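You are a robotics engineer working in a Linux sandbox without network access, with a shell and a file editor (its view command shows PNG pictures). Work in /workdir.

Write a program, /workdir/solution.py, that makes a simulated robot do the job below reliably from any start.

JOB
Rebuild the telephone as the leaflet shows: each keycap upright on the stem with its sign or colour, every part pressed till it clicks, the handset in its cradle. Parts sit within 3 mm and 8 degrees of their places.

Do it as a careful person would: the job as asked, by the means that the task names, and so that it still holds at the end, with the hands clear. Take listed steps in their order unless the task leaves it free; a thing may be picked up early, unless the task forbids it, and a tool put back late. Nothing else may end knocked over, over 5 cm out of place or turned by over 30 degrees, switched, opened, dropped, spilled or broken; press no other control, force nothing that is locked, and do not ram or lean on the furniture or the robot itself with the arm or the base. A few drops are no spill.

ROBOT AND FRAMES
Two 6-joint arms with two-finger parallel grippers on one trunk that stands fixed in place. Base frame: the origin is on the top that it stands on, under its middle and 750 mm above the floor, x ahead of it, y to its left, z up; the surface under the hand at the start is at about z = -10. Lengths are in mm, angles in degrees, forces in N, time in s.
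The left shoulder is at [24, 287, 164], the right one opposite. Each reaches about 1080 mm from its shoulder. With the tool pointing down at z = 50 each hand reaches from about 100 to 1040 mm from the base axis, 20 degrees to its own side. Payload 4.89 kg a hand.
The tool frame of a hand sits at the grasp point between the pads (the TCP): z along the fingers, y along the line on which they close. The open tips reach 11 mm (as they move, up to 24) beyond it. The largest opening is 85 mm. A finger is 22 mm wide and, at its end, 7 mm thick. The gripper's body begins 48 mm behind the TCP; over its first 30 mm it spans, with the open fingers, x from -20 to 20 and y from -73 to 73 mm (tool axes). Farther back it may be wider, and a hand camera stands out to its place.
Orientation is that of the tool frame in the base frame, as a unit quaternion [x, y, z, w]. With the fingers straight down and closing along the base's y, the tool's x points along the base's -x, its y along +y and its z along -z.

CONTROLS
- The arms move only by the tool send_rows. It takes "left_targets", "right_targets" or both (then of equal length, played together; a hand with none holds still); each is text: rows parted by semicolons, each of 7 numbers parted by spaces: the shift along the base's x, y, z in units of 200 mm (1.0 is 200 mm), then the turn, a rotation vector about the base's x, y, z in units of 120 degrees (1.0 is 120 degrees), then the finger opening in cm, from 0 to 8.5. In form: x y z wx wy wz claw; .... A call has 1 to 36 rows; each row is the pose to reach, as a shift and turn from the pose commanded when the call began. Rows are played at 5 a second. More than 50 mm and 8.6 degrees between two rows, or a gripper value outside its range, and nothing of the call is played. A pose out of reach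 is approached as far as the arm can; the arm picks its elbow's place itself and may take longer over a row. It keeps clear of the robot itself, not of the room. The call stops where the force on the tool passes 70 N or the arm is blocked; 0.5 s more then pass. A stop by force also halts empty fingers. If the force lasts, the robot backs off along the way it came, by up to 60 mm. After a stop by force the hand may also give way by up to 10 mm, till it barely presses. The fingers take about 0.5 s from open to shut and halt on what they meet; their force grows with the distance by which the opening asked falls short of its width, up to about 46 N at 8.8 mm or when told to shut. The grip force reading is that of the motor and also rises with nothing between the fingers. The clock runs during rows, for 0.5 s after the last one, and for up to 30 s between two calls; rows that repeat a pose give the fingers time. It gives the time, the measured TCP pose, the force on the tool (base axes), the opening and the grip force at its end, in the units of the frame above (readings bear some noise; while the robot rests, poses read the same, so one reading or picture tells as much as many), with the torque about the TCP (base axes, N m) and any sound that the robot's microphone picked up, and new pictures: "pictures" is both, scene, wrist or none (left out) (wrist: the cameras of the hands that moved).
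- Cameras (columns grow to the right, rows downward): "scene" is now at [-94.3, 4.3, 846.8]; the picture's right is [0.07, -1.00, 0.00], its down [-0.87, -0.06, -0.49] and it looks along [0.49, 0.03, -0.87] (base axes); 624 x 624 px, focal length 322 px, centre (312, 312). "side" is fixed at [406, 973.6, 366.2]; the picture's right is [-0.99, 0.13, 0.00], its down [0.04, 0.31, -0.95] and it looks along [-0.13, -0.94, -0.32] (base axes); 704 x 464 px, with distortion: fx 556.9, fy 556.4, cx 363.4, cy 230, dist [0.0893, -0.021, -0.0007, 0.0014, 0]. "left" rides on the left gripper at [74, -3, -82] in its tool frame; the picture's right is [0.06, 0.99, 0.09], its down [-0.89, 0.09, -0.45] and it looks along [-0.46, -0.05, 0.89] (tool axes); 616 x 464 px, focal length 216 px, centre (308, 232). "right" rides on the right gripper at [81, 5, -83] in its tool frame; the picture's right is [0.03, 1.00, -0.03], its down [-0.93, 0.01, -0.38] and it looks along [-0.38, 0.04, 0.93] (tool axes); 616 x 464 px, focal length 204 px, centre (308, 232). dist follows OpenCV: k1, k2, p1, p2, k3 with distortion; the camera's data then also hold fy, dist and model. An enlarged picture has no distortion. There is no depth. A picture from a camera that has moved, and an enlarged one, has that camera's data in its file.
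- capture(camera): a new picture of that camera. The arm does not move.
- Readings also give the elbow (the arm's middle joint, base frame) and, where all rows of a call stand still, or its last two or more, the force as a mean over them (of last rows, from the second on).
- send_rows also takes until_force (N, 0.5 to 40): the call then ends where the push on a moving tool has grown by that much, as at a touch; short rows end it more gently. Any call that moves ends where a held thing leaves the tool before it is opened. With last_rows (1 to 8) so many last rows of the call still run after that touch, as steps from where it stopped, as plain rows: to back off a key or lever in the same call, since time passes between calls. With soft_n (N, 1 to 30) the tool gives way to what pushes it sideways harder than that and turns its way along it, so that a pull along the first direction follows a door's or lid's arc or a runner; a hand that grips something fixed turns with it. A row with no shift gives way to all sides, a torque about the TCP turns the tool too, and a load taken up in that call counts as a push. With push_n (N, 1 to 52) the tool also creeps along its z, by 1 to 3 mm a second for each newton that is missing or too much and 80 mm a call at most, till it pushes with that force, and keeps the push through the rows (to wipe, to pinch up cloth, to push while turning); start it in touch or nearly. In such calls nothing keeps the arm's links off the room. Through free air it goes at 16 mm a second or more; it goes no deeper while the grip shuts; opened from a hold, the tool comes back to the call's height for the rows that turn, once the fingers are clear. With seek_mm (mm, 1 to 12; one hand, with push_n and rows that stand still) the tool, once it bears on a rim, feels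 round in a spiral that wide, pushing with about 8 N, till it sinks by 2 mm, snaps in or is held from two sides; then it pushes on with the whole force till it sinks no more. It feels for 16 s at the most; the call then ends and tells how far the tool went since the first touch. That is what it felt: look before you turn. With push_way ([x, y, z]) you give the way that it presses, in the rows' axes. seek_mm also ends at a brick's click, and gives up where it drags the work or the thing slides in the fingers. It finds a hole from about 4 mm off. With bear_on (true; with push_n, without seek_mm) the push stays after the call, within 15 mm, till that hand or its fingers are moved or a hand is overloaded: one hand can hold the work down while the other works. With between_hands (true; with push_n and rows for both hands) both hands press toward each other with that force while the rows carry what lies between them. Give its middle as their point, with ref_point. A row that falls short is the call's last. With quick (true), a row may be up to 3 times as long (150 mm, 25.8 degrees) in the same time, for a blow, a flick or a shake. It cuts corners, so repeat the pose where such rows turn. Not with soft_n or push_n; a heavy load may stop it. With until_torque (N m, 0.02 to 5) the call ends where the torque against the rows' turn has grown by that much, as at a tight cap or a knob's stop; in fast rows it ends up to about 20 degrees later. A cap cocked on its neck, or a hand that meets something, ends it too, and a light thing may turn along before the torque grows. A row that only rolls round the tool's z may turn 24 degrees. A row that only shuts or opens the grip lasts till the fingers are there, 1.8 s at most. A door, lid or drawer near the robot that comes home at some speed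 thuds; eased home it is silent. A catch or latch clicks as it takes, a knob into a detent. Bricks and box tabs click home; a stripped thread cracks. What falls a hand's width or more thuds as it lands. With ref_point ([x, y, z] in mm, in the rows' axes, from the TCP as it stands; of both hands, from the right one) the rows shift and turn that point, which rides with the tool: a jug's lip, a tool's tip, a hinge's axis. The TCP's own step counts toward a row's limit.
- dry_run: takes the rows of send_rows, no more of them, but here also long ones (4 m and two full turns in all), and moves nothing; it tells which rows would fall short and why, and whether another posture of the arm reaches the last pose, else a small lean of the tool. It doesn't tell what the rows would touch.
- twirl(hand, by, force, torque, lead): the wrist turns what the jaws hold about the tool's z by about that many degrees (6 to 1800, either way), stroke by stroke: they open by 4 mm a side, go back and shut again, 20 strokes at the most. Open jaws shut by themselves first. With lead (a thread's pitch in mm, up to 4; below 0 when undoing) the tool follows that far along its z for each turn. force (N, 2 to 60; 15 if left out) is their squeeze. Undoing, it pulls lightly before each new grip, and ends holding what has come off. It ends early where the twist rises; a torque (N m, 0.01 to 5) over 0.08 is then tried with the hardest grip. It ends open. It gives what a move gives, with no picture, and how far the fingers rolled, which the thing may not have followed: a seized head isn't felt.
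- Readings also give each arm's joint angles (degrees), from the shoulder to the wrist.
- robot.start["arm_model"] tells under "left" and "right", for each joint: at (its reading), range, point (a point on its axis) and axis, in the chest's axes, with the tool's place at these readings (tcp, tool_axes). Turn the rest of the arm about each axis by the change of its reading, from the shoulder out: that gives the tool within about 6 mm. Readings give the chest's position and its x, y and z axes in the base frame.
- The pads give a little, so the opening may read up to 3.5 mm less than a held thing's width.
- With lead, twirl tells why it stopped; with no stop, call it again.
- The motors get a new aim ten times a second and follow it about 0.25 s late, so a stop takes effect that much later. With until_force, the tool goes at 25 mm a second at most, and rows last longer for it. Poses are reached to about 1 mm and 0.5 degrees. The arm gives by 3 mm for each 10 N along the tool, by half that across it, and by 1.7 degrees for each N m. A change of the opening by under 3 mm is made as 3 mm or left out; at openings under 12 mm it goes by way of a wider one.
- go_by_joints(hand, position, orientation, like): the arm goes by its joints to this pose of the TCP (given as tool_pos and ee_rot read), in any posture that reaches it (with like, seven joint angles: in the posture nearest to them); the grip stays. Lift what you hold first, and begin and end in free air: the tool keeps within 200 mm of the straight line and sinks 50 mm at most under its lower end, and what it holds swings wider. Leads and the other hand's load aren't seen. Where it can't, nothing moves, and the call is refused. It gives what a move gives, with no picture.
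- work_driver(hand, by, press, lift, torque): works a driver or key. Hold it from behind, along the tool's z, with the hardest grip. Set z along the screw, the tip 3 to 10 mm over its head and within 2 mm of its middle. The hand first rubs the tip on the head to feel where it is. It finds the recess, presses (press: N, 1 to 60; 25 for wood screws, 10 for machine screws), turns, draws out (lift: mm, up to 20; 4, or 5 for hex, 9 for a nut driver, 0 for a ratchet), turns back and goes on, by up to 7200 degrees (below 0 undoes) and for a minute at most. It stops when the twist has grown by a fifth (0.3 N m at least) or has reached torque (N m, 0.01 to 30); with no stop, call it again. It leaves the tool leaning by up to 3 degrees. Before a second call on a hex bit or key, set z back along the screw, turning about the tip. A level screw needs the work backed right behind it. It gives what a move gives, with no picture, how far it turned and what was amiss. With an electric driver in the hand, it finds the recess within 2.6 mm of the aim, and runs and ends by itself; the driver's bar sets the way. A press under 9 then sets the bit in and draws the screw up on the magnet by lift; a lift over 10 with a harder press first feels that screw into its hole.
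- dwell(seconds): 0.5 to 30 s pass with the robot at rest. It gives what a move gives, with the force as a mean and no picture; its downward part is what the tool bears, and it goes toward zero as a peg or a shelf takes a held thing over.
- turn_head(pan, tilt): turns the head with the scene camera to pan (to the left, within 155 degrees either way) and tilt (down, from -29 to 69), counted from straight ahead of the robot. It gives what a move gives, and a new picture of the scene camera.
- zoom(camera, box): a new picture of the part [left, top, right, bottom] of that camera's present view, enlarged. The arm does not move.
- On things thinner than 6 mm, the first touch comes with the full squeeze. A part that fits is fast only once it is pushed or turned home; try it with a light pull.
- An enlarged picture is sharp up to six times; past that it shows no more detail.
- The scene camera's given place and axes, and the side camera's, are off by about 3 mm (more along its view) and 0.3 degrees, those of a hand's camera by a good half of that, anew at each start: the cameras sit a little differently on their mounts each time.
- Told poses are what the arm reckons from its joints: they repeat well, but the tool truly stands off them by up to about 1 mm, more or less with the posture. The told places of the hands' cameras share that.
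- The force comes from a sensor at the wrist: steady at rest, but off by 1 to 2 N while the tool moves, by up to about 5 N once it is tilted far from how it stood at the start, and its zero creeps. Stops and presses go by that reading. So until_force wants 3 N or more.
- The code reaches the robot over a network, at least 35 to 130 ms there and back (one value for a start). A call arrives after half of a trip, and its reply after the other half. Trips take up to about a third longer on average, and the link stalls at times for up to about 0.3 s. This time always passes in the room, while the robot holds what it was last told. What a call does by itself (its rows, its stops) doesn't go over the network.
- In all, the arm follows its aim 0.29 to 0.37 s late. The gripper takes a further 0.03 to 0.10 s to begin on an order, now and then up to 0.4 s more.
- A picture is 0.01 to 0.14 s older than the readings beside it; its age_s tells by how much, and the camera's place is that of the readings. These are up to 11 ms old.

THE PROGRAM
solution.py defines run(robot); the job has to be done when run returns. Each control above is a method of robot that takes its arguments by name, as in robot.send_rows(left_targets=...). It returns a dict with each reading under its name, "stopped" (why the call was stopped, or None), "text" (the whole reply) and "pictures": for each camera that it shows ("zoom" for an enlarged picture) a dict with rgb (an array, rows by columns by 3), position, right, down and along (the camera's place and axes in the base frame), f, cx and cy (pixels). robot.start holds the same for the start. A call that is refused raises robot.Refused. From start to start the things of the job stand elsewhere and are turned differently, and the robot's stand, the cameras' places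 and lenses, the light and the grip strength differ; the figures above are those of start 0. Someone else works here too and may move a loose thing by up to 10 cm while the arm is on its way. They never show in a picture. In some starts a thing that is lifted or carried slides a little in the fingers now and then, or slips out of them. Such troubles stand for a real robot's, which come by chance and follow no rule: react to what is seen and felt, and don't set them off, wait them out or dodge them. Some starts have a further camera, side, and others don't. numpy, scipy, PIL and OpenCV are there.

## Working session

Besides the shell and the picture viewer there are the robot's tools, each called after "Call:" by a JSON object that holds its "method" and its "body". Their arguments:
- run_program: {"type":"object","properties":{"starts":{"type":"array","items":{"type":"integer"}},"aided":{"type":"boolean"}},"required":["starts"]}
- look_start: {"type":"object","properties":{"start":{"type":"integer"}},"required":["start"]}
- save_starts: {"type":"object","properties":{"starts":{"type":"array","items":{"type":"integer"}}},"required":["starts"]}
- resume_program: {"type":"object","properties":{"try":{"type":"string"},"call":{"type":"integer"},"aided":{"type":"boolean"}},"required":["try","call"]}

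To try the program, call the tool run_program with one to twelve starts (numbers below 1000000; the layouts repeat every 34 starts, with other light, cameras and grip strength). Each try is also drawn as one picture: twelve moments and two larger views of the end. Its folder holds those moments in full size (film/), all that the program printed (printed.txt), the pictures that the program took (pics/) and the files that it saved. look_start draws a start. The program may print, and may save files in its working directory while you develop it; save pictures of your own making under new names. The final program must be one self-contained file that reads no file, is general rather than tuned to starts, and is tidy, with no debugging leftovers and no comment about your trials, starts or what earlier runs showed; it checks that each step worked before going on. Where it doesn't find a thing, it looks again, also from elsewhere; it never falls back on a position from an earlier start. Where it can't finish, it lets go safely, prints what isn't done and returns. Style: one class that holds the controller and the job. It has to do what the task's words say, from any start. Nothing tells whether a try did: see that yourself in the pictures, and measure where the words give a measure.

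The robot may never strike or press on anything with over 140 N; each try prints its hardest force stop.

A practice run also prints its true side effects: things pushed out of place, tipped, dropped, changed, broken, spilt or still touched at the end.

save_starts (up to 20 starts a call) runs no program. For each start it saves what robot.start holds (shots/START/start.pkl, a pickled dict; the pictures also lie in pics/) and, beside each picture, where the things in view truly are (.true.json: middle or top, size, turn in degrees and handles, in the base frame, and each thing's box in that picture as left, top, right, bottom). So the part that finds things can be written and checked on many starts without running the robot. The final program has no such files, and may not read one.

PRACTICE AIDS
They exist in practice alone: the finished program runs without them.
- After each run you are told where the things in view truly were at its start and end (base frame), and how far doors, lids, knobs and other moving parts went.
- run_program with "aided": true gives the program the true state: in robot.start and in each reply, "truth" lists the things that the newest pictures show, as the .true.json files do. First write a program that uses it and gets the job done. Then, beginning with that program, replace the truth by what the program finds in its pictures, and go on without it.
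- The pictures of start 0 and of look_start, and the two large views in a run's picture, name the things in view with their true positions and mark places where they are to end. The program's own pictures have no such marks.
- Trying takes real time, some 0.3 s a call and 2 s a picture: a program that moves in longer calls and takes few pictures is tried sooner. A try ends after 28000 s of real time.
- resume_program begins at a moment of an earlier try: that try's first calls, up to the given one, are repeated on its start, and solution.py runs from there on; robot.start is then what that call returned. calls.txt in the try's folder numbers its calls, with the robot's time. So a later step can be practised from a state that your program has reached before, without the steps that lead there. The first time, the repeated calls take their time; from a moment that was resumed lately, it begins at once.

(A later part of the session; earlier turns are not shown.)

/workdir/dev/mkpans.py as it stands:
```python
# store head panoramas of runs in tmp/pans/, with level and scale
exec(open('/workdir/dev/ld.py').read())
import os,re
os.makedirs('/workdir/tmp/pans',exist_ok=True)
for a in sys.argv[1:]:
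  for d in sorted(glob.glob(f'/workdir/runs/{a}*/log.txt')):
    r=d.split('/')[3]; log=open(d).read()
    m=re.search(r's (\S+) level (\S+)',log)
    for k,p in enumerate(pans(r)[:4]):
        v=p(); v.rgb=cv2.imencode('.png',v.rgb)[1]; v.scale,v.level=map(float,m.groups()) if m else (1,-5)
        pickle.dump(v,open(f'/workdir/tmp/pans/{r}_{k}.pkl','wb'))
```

Call:
{"method": "run_program", "body": {"starts": [79,68,84,71,73,74,75,76], "aided": true}}

```text
start 79: the program ran to its end; ended at 737 s after 491 calls; force stops 0; side effects: none; picture: runs/033_start79/film.png
truly, at the start (base frame, mm): telephone base middle [358.0, -83.0, 12.0], turned -81.0 degrees; washed handset middle [467.0, 244.0, 9.0], turned 52.0 degrees; one keycap middle [491.0, -398.0, -1.0], turned -180.0 degrees; two keycap middle [204.0, -327.0, -1.0], turned 74.0 degrees; three keycap middle [330.0, 397.0, -1.0], turned 119.0 degrees; four keycap middle [106.0, -3.0, -1.0], turned -143.0 degrees; five keycap middle [290.0, 280.0, -1.0], turned -82.0 degrees; six keycap middle [154.0, -118.0, -1.0], turned 25.0 degrees; seven keycap middle [102.0, -108.0, -1.0], turned 133.0 degrees; eight keycap middle [271.0, 111.0, -1.0], turned -133.0 degrees; star keycap middle [313.0, -599.0, -1.0], turned -34.0 degrees; zero keycap middle [197.0, -261.0, -1.0], turned -34.0 degrees; hash keycap middle [119.0, 165.0, -1.0], turned -173.0 degrees; help keycap middle [121.0, -310.0, -1.0], turned -52.0 degrees; reception keycap middle [204.0, -120.0, -1.0], turned -144.0 degrees; housekeeping keycap middle [183.0, 71.0, -1.0], turned 106.0 degrees
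truly, at the end (base frame, mm): telephone base middle [355.0, -85.0, 12.0], turned -81.0 degrees; washed handset middle [345.0, -15.0, 40.0], turned 99.0 degrees; one keycap middle [354.0, -90.0, 30.0], turned -80.0 degrees; two keycap middle [359.0, -121.0, 30.0], turned -81.0 degrees; three keycap middle [364.0, -152.0, 30.0], turned -81.0 degrees; four keycap middle [329.0, -94.0, 30.0], turned -81.0 degrees; five keycap middle [334.0, -125.0, 30.0], turned -82.0 degrees; six keycap middle [339.0, -156.0, 30.0], turned -80.0 degrees; seven keycap middle [305.0, -98.0, 30.0], turned -81.0 degrees; eight keycap middle [310.0, -129.0, 30.0], turned -81.0 degrees; nine keycap middle [315.0, -160.0, 30.0], turned -81.0 degrees; star keycap middle [280.0, -102.0, 30.0], turned -81.0 degrees; zero keycap middle [285.0, -133.0, 30.0], turned -80.0 degrees; hash keycap middle [290.0, -164.0, 30.0], turned -81.0 degrees; help keycap middle [411.0, -71.0, 30.0], turned -81.0 degrees; reception keycap middle [415.0, -99.0, 30.0], turned -81.0 degrees
#80 MAID: stopped in row 2 (left hand): the held thing left the tool; the commanded pose is no
#87 MAID: stopped in row 2 (left hand): the held thing left the tool; the commanded pose is no
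#152 HELP: it does not slip onto its seat
#215 6: stopped in row 2 (left hand): the held thing left the tool; the commanded pose is now t
#338 #: stopped in row 2 (right hand): the held thing left the tool; the commanded pose is now 
#361 *: stopped in row 2 (right hand): the held thing left the tool; the commanded pose is now 
#457 hook cap: stopped in row 2 (right hand): the held thing left the tool; the commanded pose 
seated 20 t=737 real=737 cpu=65

start 68: the program ran to its end; ended at 648 s after 461 calls; force stops 0; side effects: none; picture: runs/033_start68/film.png
truly, at the start (base frame, mm): telephone base middle [316.0, 115.0, 10.0], turned -87.0 degrees; washed handset middle [453.0, 411.0, 7.0], turned -177.0 degrees; one keycap middle [259.0, 357.0, -3.0], turned 57.0 degrees; two keycap middle [171.0, 416.0, -3.0], turned -175.0 degrees; three keycap middle [411.0, -35.0, -3.0], turned -83.0 degrees; four keycap middle [196.0, 345.0, -3.0], turned 63.0 degrees; five keycap middle [179.0, 114.0, -3.0], turned -23.0 degrees; six keycap middle [467.0, -46.0, -3.0], turned -5.0 degrees; seven keycap middle [279.0, -202.0, -3.0], turned 145.0 degrees; eight keycap middle [138.0, 22.0, -3.0], turned -39.0 degrees; nine keycap middle [284.0, 315.0, -3.0], turned -89.0 degrees; star keycap middle [151.0, 288.0, -3.0], turned 52.0 degrees; zero keycap middle [267.0, -29.0, -3.0], turned -37.0 degrees; hash keycap middle [330.0, 447.0, -3.0], turned 140.0 degrees; help keycap middle [224.0, -44.0, -3.0], turned -146.0 degrees; reception keycap middle [96.0, 242.0, -3.0], turned -123.0 degrees
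truly, at the end (base frame, mm): telephone base middle [314.0, 114.0, 10.0], turned -87.0 degrees; washed handset middle [310.0, 185.0, 39.0], turned 93.0 degrees; one keycap middle [312.0, 109.0, 29.0], turned -86.0 degrees; two keycap middle [314.0, 77.0, 29.0], turned -86.0 degrees; three keycap middle [315.0, 45.0, 29.0], turned -87.0 degrees; four keycap middle [287.0, 108.0, 29.0], turned -88.0 degrees; five keycap middle [288.0, 76.0, 29.0], turned -88.0 degrees; six keycap middle [290.0, 44.0, 29.0], turned -86.0 degrees; seven keycap middle [261.0, 106.0, 29.0], turned -87.0 degrees; eight keycap middle [263.0, 74.0, 29.0], turned -87.0 degrees; nine keycap middle [264.0, 43.0, 29.0], turned -87.0 degrees; star keycap middle [236.0, 105.0, 29.0], turned -87.0 degrees; hash keycap middle [239.0, 41.0, 29.0], turned -87.0 degrees; help keycap middle [371.0, 122.0, 29.0], turned -87.0 degrees; reception keycap middle [373.0, 94.0, 29.0], turned -87.0 degrees; housekeeping keycap middle [374.0, 66.0, 29.0], turned -87.0 degrees
#65 FOOD: the fingers did not close on it squarely
#203 4: stopped in row 2 (right hand): the held thing left the tool; the commanded pose is now 
#251 9: stopped in row 2 (right hand): the held thing left the tool; the commanded pose is now 
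#258 9: stopped in row 2 (right hand): the held thing left the tool; the commanded pose is now 
#419 knob: stopped in row 2 (right hand): the held thing left the tool; the commanded pose is n
seated 20 t=648 real=680 cpu=66

start 84: the program ran to its end; ended at 588 s after 375 calls; force stops 0; side effects: none; picture: runs/033_start84/film.png
truly, at the start (base frame, mm): telephone base middle [194.0, 90.0, 16.0], turned -179.0 degrees; washed handset middle [373.0, 443.0, 13.0], turned 85.0 degrees; one keycap middle [443.0, 20.0, 3.0], turned 162.0 degrees; two keycap middle [149.0, 277.0, 3.0], turned 113.0 degrees; three keycap middle [331.0, 88.0, 3.0], turned 79.0 degrees; four keycap middle [278.0, 564.0, 3.0], turned -127.0 degrees; five keycap middle [462.0, 518.0, 3.0], turned 77.0 degrees; six keycap middle [432.0, -66.0, 3.0], turned 142.0 degrees; seven keycap middle [356.0, 145.0, 3.0], turned -11.0 degrees; eight keycap middle [191.0, -67.0, 3.0], turned -76.0 degrees; star keycap middle [391.0, 317.0, 3.0], turned 115.0 degrees; zero keycap middle [210.0, 360.0, 3.0], turned 136.0 degrees; hash keycap middle [336.0, 196.0, 3.0], turned 120.0 degrees; help keycap middle [22.0, -110.0, 3.0], turned 46.0 degrees; reception keycap middle [393.0, 162.0, 3.0], turned 16.0 degrees; housekeeping keycap middle [309.0, -197.0, 3.0], turned -142.0 degrees
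truly, at the end (base frame, mm): telephone base middle [192.0, 94.0, 16.0], turned -180.0 degrees; washed handset middle [262.0, 94.0, 44.0], turned 1.0 degrees; one keycap middle [187.0, 96.0, 34.0], turned -179.0 degrees; two keycap middle [156.0, 96.0, 34.0], turned -180.0 degrees; three keycap middle [125.0, 95.0, 34.0], turned 180.0 degrees; four keycap middle [187.0, 120.0, 34.0], turned -180.0 degrees; five keycap middle [156.0, 120.0, 34.0], turned -179.0 degrees; six keycap middle [125.0, 120.0, 34.0], turned -178.0 degrees; seven keycap middle [187.0, 145.0, 34.0], turned -179.0 degrees; eight keycap middle [156.0, 145.0, 34.0], turned -179.0 degrees; star keycap middle [186.0, 169.0, 34.0], turned -180.0 degrees; zero keycap middle [156.0, 169.0, 34.0], turned -180.0 degrees; hash keycap middle [125.0, 169.0, 34.0], turned 180.0 degrees; help keycap middle [197.0, 38.0, 34.0], turned -179.0 degrees; reception keycap middle [170.0, 38.0, 34.0], turned -180.0 degrees; housekeeping keycap middle [143.0, 38.0, 34.0], turned -180.0 degrees
#308 face plate: stopped in row 2 (right hand): the held thing left the tool; the commanded pos
seated 20 t=588 real=584 cpu=33

start 71: the program ran to its end; ended at 697 s after 473 calls; force stops 1, the hardest at 124 N; side effects: none; picture: runs/033_start71/film.png
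truly, at the start (base frame, mm): telephone base middle [322.0, 10.0, 15.0], turned -95.0 degrees; washed handset middle [233.0, 432.0, 12.0], turned -65.0 degrees; one keycap middle [281.0, -230.0, 2.0], turned -86.0 degrees; two keycap middle [454.0, -244.0, 2.0], turned -18.0 degrees; three keycap middle [328.0, 150.0, 2.0], turned -174.0 degrees; four keycap middle [231.0, -127.0, 2.0], turned 85.0 degrees; five keycap middle [306.0, -157.0, 2.0], turned 20.0 degrees; six keycap middle [269.0, 164.0, 2.0], turned -162.0 degrees; seven keycap middle [113.0, -94.0, 2.0], turned -118.0 degrees; eight keycap middle [392.0, 293.0, 2.0], turned 47.0 degrees; nine keycap middle [174.0, -124.0, 2.0], turned 62.0 degrees; star keycap middle [127.0, 78.0, 2.0], turned -20.0 degrees; zero keycap middle [311.0, 203.0, 2.0], turned 47.0 degrees; hash keycap middle [227.0, 302.0, 2.0], turned -86.0 degrees; help keycap middle [149.0, 246.0, 2.0], turned -42.0 degrees; reception keycap middle [135.0, -46.0, 2.0], turned -111.0 degrees
truly, at the end (base frame, mm): telephone base middle [404.0, 5.0, 15.0], turned -89.0 degrees; washed handset middle [404.0, 74.0, 43.0], turned -89.0 degrees; one keycap middle [402.0, 0.0, 33.0], turned -88.0 degrees; two keycap middle [403.0, -30.0, 33.0], turned -89.0 degrees; three keycap middle [403.0, -61.0, 33.0], turned -89.0 degrees; four keycap middle [378.0, 0.0, 33.0], turned -89.0 degrees; five keycap middle [378.0, -30.0, 33.0], turned -90.0 degrees; six keycap middle [379.0, -61.0, 33.0], turned -88.0 degrees; seven keycap middle [353.0, 0.0, 33.0], turned -89.0 degrees; eight keycap middle [354.0, -31.0, 33.0], turned -89.0 degrees; nine keycap middle [354.0, -61.0, 33.0], turned -89.0 degrees; star keycap middle [329.0, -1.0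, 33.0], turned -90.0 degrees; zero keycap middle [330.0, -31.0, 33.0], turned -89.0 degrees; hash keycap middle [330.0, -62.0, 33.0], turned -89.0 degrees; help keycap middle [459.0, 11.0, 33.0], turned -89.0 degrees; reception keycap middle [460.0, -16.0, 33.0], turned -89.0 degrees
#280 *: the fingers did not close on it squarely
#365 knob: stopped in row 1 (right hand): the force on the tool passed its limit at 124 N (the 
#372 knob: it is not where it was
#401 knob: the telephone is not where it was
seated 20 t=697 real=737 cpu=66

start 73: the program ran to its end; ended at 655 s after 416 calls; force stops 0; side effects: none; picture: runs/033_start73/film.png
truly, at the start (base frame, mm): telephone base middle [285.0, 81.0, 14.0], turned -103.0 degrees; washed handset middle [421.0, 350.0, 11.0], turned -10.0 degrees; one keycap middle [32.0, -156.0, 1.0], turned 167.0 degrees; two keycap middle [285.0, 434.0, 1.0], turned -4.0 degrees; three keycap middle [400.0, 528.0, 1.0], turned 89.0 degrees; four keycap middle [19.0, -77.0, 1.0], turned 130.0 degrees; five keycap middle [190.0, -164.0, 1.0], turned -40.0 degrees; six keycap middle [369.0, -127.0, 1.0], turned -177.0 degrees; seven keycap middle [319.0, -75.0, 1.0], turned -134.0 degrees; eight keycap middle [120.0, 40.0, 1.0], turned -17.0 degrees; nine keycap middle [243.0, 361.0, 1.0], turned 13.0 degrees; star keycap middle [156.0, -60.0, 1.0], turned -73.0 degrees; zero keycap middle [246.0, 244.0, 1.0], turned -100.0 degrees; hash keycap middle [252.0, 295.0, 1.0], turned -40.0 degrees; help keycap middle [243.0, -190.0, 1.0], turned -159.0 degrees; reception keycap middle [323.0, 269.0, 1.0], turned -39.0 degrees
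truly, at the end (base frame, mm): telephone base middle [285.0, 82.0, 14.0], turned -103.0 degrees; washed handset middle [300.0, 149.0, 42.0], turned 77.0 degrees; one keycap middle [282.0, 77.0, 32.0], turned -103.0 degrees; two keycap middle [275.0, 48.0, 32.0], turned -103.0 degrees; three keycap middle [268.0, 18.0, 32.0], turned -103.0 degrees; four keycap middle [258.0, 83.0, 32.0], turned -102.0 degrees; five keycap middle [252.0, 53.0, 32.0], turned -104.0 degrees; six keycap middle [245.0, 23.0, 32.0], turned -102.0 degrees; eight keycap middle [228.0, 58.0, 32.0], turned -102.0 degrees; nine keycap middle [221.0, 29.0, 32.0], turned -103.0 degrees; star keycap middle [211.0, 94.0, 32.0], turned -103.0 degrees; zero keycap middle [204.0, 64.0, 32.0], turned -102.0 degrees; hash keycap middle [197.0, 34.0, 32.0], turned -103.0 degrees; help keycap middle [340.0, 74.0, 32.0], turned -103.0 degrees; reception keycap middle [334.0, 48.0, 32.0], turned -103.0 degrees; housekeeping keycap middle [328.0, 22.0, 32.0], turned -103.0 degrees
#83 MAID: it has slid in the fingers
#288 0: stopped in row 2 (right hand): the held thing left the tool; the commanded pose is now 
#366 hook cap: stopped in row 2 (left hand): the held thing left the tool; the commanded pose i
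seated 20 t=655 real=637 cpu=40

start 74: the program ran to its end; ended at 664 s after 441 calls; force stops 0; side effects: none; picture: runs/033_start74/film.png
truly, at the start (base frame, mm): telephone base middle [341.0, -48.0, 16.0], turned -84.0 degrees; washed handset middle [257.0, 311.0, 13.0], turned -72.0 degrees; one keycap middle [316.0, 226.0, 3.0], turned 110.0 degrees; two keycap middle [364.0, -256.0, 3.0], turned 19.0 degrees; three keycap middle [264.0, -280.0, 3.0], turned 98.0 degrees; four keycap middle [284.0, 193.0, 3.0], turned -37.0 degrees; five keycap middle [253.0, 139.0, 3.0], turned -39.0 degrees; six keycap middle [423.0, 357.0, 3.0], turned 147.0 degrees; seven keycap middle [129.0, -82.0, 3.0], turned -100.0 degrees; eight keycap middle [321.0, -261.0, 3.0], turned -161.0 degrees; nine keycap middle [141.0, -330.0, 3.0], turned 82.0 degrees; star keycap middle [303.0, -200.0, 3.0], turned 129.0 degrees; zero keycap middle [58.0, 246.0, 3.0], turned -63.0 degrees; hash keycap middle [204.0, 117.0, 3.0], turned -90.0 degrees; help keycap middle [369.0, 146.0, 3.0], turned 16.0 degrees; reception keycap middle [147.0, 29.0, 3.0], turned -113.0 degrees
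truly, at the end (base frame, mm): telephone base middle [338.0, -49.0, 16.0], turned -85.0 degrees; washed handset middle [331.0, 19.0, 43.0], turned -84.0 degrees; one keycap middle [336.0, -54.0, 33.0], turned -84.0 degrees; two keycap middle [339.0, -83.0, 33.0], turned -83.0 degrees; three keycap middle [342.0, -113.0, 33.0], turned -84.0 degrees; four keycap middle [312.0, -56.0, 33.0], turned -85.0 degrees; five keycap middle [315.0, -86.0, 33.0], turned -85.0 degrees; six keycap middle [318.0, -115.0, 33.0], turned -83.0 degrees; seven keycap middle [289.0, -58.0, 33.0], turned -85.0 degrees; eight keycap middle [292.0, -88.0, 33.0], turned -84.0 degrees; nine keycap middle [294.0, -118.0, 33.0], turned -85.0 degrees; star keycap middle [265.0, -60.0, 33.0], turned -84.0 degrees; zero keycap middle [268.0, -90.0, 33.0], turned -84.0 degrees; hash keycap middle [271.0, -120.0, 33.0], turned -85.0 degrees; help keycap middle [391.0, -39.0, 33.0], turned -85.0 degrees; reception keycap middle [393.0, -65.0, 33.0], turned -84.0 degrees
#112 5: stopped in row 2 (left hand): the held thing left the tool; the commanded pose is now t
#151 3: stopped in row 2 (left hand): the held thing left the tool; the commanded pose is now t
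#276 7: stopped in row 2 (left hand): the held thing left the tool; the commanded pose is now t
#283 7: stopped in row 2 (left hand): the held thing left the tool; the commanded pose is now t
#407 knob: stopped in row 2 (right hand): the held thing left the tool; the commanded pose is n
seated 20 t=664 real=663 cpu=48

start 75: the program ran to its end; ended at 583 s after 383 calls; force stops 0; side effects: none; picture: runs/033_start75/film.png
truly, at the start (base frame, mm): telephone base middle [312.0, -13.0, 15.0], turned -90.0 degrees; washed handset middle [241.0, 355.0, 12.0], turned -10.0 degrees; one keycap middle [298.0, 185.0, 1.0], turned -152.0 degrees; two keycap middle [247.0, -277.0, 1.0], turned 174.0 degrees; three keycap middle [439.0, 161.0, 1.0], turned 53.0 degrees; four keycap middle [208.0, 200.0, 1.0], turned 107.0 degrees; five keycap middle [94.0, -244.0, 1.0], turned -41.0 degrees; six keycap middle [137.0, -221.0, 1.0], turned -8.0 degrees; seven keycap middle [323.0, 387.0, 1.0], turned 94.0 degrees; eight keycap middle [112.0, -66.0, 1.0], turned -89.0 degrees; nine keycap middle [339.0, -237.0, 1.0], turned 132.0 degrees; star keycap middle [323.0, 236.0, 1.0], turned 61.0 degrees; zero keycap middle [132.0, 230.0, 1.0], turned 51.0 degrees; hash keycap middle [455.0, -165.0, 1.0], turned 159.0 degrees; help keycap middle [97.0, 107.0, 1.0], turned 167.0 degrees; reception keycap middle [29.0, 106.0, 1.0], turned -140.0 degrees
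truly, at the end (base frame, mm): telephone base middle [311.0, -14.0, 15.0], turned -90.0 degrees; washed handset middle [311.0, 64.0, 46.0], turned -90.0 degrees; one keycap middle [308.0, -19.0, 35.0], turned -90.0 degrees; two keycap middle [308.0, -53.0, 35.0], turned -90.0 degrees; three keycap middle [308.0, -88.0, 35.0], turned -90.0 degrees; four keycap middle [281.0, -19.0, 35.0], turned -90.0 degrees; five keycap middle [281.0, -53.0, 35.0], turned -91.0 degrees; six keycap middle [281.0, -88.0, 35.0], turned -90.0 degrees; seven keycap middle [254.0, -19.0, 35.0], turned -90.0 degrees; eight keycap middle [254.0, -53.0, 35.0], turned -90.0 degrees; nine keycap middle [254.0, -88.0, 35.0], turned -90.0 degrees; star keycap middle [226.0, -19.0, 35.0], turned -90.0 degrees; zero keycap middle [226.0, -53.0, 35.0], turned -91.0 degrees; hash keycap middle [226.0, -88.0, 35.0], turned -90.0 degrees; help keycap middle [373.0, -8.0, 35.0], turned -90.0 degrees; reception keycap middle [373.0, -38.0, 35.0], turned -90.0 degrees
#276 7: stopped in row 2 (right hand): the held thing left the tool; the commanded pose is now 
seated 20 t=583 real=601 cpu=39

start 76: the program ran to its end; ended at 637 s after 430 calls; force stops 0; side effects: none; picture: runs/033_start76/film.png
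truly, at the start (base frame, mm): telephone base middle [343.0, -14.0, 14.0], turned 8.0 degrees; washed handset middle [299.0, 376.0, 11.0], turned 172.0 degrees; one keycap middle [375.0, -315.0, 0.0], turned -127.0 degrees; two keycap middle [101.0, 70.0, 0.0], turned -26.0 degrees; three keycap middle [368.0, -275.0, 0.0], turned 18.0 degrees; four keycap middle [371.0, 164.0, 0.0], turned -19.0 degrees; five keycap middle [301.0, 203.0, 0.0], turned -100.0 degrees; six keycap middle [157.0, 116.0, 0.0], turned -8.0 degrees; seven keycap middle [221.0, -326.0, 0.0], turned -49.0 degrees; eight keycap middle [129.0, 39.0, 0.0], turned 86.0 degrees; nine keycap middle [282.0, -338.0, 0.0], turned 8.0 degrees; star keycap middle [431.0, 424.0, 0.0], turned -134.0 degrees; zero keycap middle [182.0, -97.0, 0.0], turned 154.0 degrees; hash keycap middle [28.0, 180.0, 0.0], turned 37.0 degrees; help keycap middle [221.0, -284.0, 0.0], turned 176.0 degrees; reception keycap middle [130.0, -176.0, 0.0], turned 84.0 degrees
truly, at the end (base frame, mm): telephone base middle [379.0, -78.0, 14.0], turned 8.0 degrees; washed handset middle [303.0, -88.0, 45.0], turned -172.0 degrees; one keycap middle [384.0, -79.0, 34.0], turned 9.0 degrees; two keycap middle [418.0, -74.0, 34.0], turned 9.0 degrees; three keycap middle [452.0, -69.0, 34.0], turned 8.0 degrees; four keycap middle [388.0, -106.0, 34.0], turned 8.0 degrees; five keycap middle [422.0, -101.0, 34.0], turned 8.0 degrees; six keycap middle [456.0, -96.0, 34.0], turned 8.0 degrees; seven keycap middle [392.0, -133.0, 34.0], turned 8.0 degrees; eight keycap middle [426.0, -128.0, 34.0], turned 8.0 degrees; nine keycap middle [459.0, -123.0, 34.0], turned 8.0 degrees; star keycap middle [396.0, -159.0, 34.0],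 turned 8.0 degrees; zero keycap middle [429.0, -155.0, 34.0], turned 8.0 degrees; hash keycap middle [463.0, -150.0, 34.0], turned 8.0 degrees; help keycap middle [365.0, -17.0, 34.0], turned 8.0 degrees; reception keycap middle [394.0, -13.0, 34.0], turned 8.0 degrees
#53 FOOD: the telephone is not where it was
#218 5: stopped in row 2 (right hand): the held thing left the tool; the commanded pose is now 
#276 7: stopped in row 2 (left hand): the held thing left the tool; the commanded pose is now t
seated 20 t=637 real=667 cpu=49
```

```bash
cd /workdir && python dev/mkpans.py 033 >/dev/null 2>&1; rm -rf runs/033*/pics; grep -B14 -A16 '!!! knob: stopped' runs/033_start71/log.txt | cut -c1-200; echo -----; grep -B6 '!!! 4: stopped' runs/033_start68/log.txt | cut -c1-150;  echo -----; grep -B24 -A3 '!!! HELP' runs/033_start79/log.txt | cut -c1-150
```

```text
      #359 t=520.6 r n=3 [471.8, 316.2, 88.3] F [-0.8, 0.2, -0.3] w 16.8   
  < pick held (0.1 0.0 28.3|90.0)
  > insert
      #360 t=523.8 r n=12 [400.8, -53.1, 88.5] F [0.1, 0.0, -0.1] w 16.8   
  > seen_grip
  < seen_grip (0.1 -0.0 28.3|90.0) d0.0
  > track_phone knob
      pic 80 #361
      fit_outline (314.6 -25.6 26.9|-95.1) d(0.2 0.1 0.0|0.0) 1.00
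      #362 t=525.3 r n=3 [402.9, -33.5, 88.5] F [-0.7, -0.5, 0.5] w 16.8   
      #363 t=527.5 r n=6 [403.2, -33.5, 59.8] F [-0.6, 0.3, 0.7] w 16.8  stopped in row 6 (right hand): the force on the tool changed by as much as was asked; the commanded pose now lies on the row's 
  > press 30
      #364 t=529.0 r n=4 [403.4, -33.4, 59.9] F [-6.3, -4.4, 26.2] w 16.8   
      #365 t=530.4 r n=1 [402.9, -33.5, 55.1] F [-1.1, -0.6, 1.1] w 16.8 snap stopped in row 1 (right hand): the force on the tool passed its limit at 124 N (the readings are from after the stop); the
!!! knob: stopped in row 1 (right hand): the force on the tool passed its limit at 124 N (the readings are from after the stop); the commanded pose is now the measured one
      #366 t=531.7 r n=2 [403.8, -33.7, 88.8] F [-0.7, -0.2, -5.6] w 17.1   
  > set_down
      #367 t=534.5 r n=4 [471.0, -30.1, 88.7] F [-0.3, -0.2, -5.2] w 17.1   
      #368 t=536.9 r n=22 [470.3, -29.7, 69.8] F [-0.2, 0.0, -4.0] w 17.1  stopped in row 9 (right hand): the force on the tool changed by as much as was asked; the commanded pose now lies on the row'
      #369 t=538.3 r n=2 [470.6, -29.8, 69.0] F [-0.6, 0.4, -0.2] w 20.7   
      #370 t=539.6 r n=3 [470.6, -29.8, 133.7] F [0.3, 0.4, -0.4] w 20.7   
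  > mount knob
  > approach knob
      #371 t=543.7 r n=4 [469.8, -29.5, 87.7] F [0.3, -0.3, 0.2] w 26.9   
  > measure knob
      pic 81 #372
      examine knob (465.4 -34.0 -3.6|0.0) 0.602
!!! knob: it is not where it was
  > survey
  > park
      #373 t=549.3 r n=20 [-47.1, -136.2, 648.4] F [0.6, 0.3, -0.5] w 19.6   
-----
      examine 4 (195.0 345.4 -10.0|63.4) 0.980
  < approach right w 17.9 lean -0 cost 11.2 direct True
  > pick
      #201 t=266.3 r n=5 [195.4, 345.5, 33.4] F [0.0, 0.1, 0.6] w 26.9   
      #202 t=267.9 r n=5 [195.3, 345.4, 18.2] F [0.2, 0.1, 0.6] w 26.9   
      #203 t=269.9 r n=2 [195.3, 345.4, 18.3] F [0.4, -0.1, 0.7] w 18.0  stopped in row 2 (right hand): the held thing left the tool; the commanded po
!!! 4: stopped in row 2 (right hand): the held thing left the tool; the commanded pose is now the measured one
-----
  < approach left w 13.8 lean -30 cost 43.8 direct True
  > pick
      #140 t=205.1 l n=6 [158.5, -289.0, 37.5] F [0.2, 0.4, 0.2] w 21.6   
      #141 t=206.8 l n=5 [164.8, -295.4, 21.1] F [-0.2, 0.6, 0.4] w 21.6   
      #142 t=208.2 l n=2 [164.8, -295.3, 21.0] F [-0.1, 0.7, 0.4] w 13.7   
      #143 t=209.6 l n=2 [164.8, -295.3, 21.0] F [-0.2, 0.5, 0.8] w 13.7   
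  > seen_grip
      pic 26 #144
  < seen_grip (7.9 -0.8 27.9|-179.4) d0.7
      #145 t=211.1 l n=3 [138.9, -268.9, 84.9] F [0.2, 0.4, -0.6] w 13.7   
  < pick held (7.9 -0.8 27.9|-179.4)
  > insert
      #146 t=214.0 l n=11 [413.7, -62.3, 85.7] F [0.6, 0.5, -1.1] w 13.7   
  > seen_grip
      pic 27 #147
  < seen_grip (7.9 -0.8 27.8|-180.0) d0.1
  > track_phone HELP
      pic 28 #148
      fit_outline (361.0 -117.7 24.4|-82.1) d(-1.2 -0.3 0.0|-0.3) 0.84
      #149 t=216.4 l n=6 [413.7, -61.5, 58.2] F [1.0, 0.6, -0.1] w 13.7  stopped in row 6 (left hand): the force on the tool changed by as much as was
  > press 30
      #150 t=218.0 l n=4 [414.6, -62.1, 58.0] F [-1.2, 2.0, 22.1] w 13.7   
      #151 t=218.9 l n=1 [415.1, -62.1, 57.9] F [-0.2, 0.5, 28.3] w 14.0   
      #152 t=219.9 l n=1 [413.8, -62.1, 57.9] F [1.7, 0.5, 2.0] w 14.0   
!!! HELP: it does not slip onto its seat
      #153 t=221.0 l n=2 [413.4, -61.7, 85.4] F [0.6, 0.9, -1.5] w 14.0   
  > set_down
      #154 t=223.8 l n=9 [525.6, -294.8, 84.6] F [-0.5, 0.4, 0.0] w 14.0   
```

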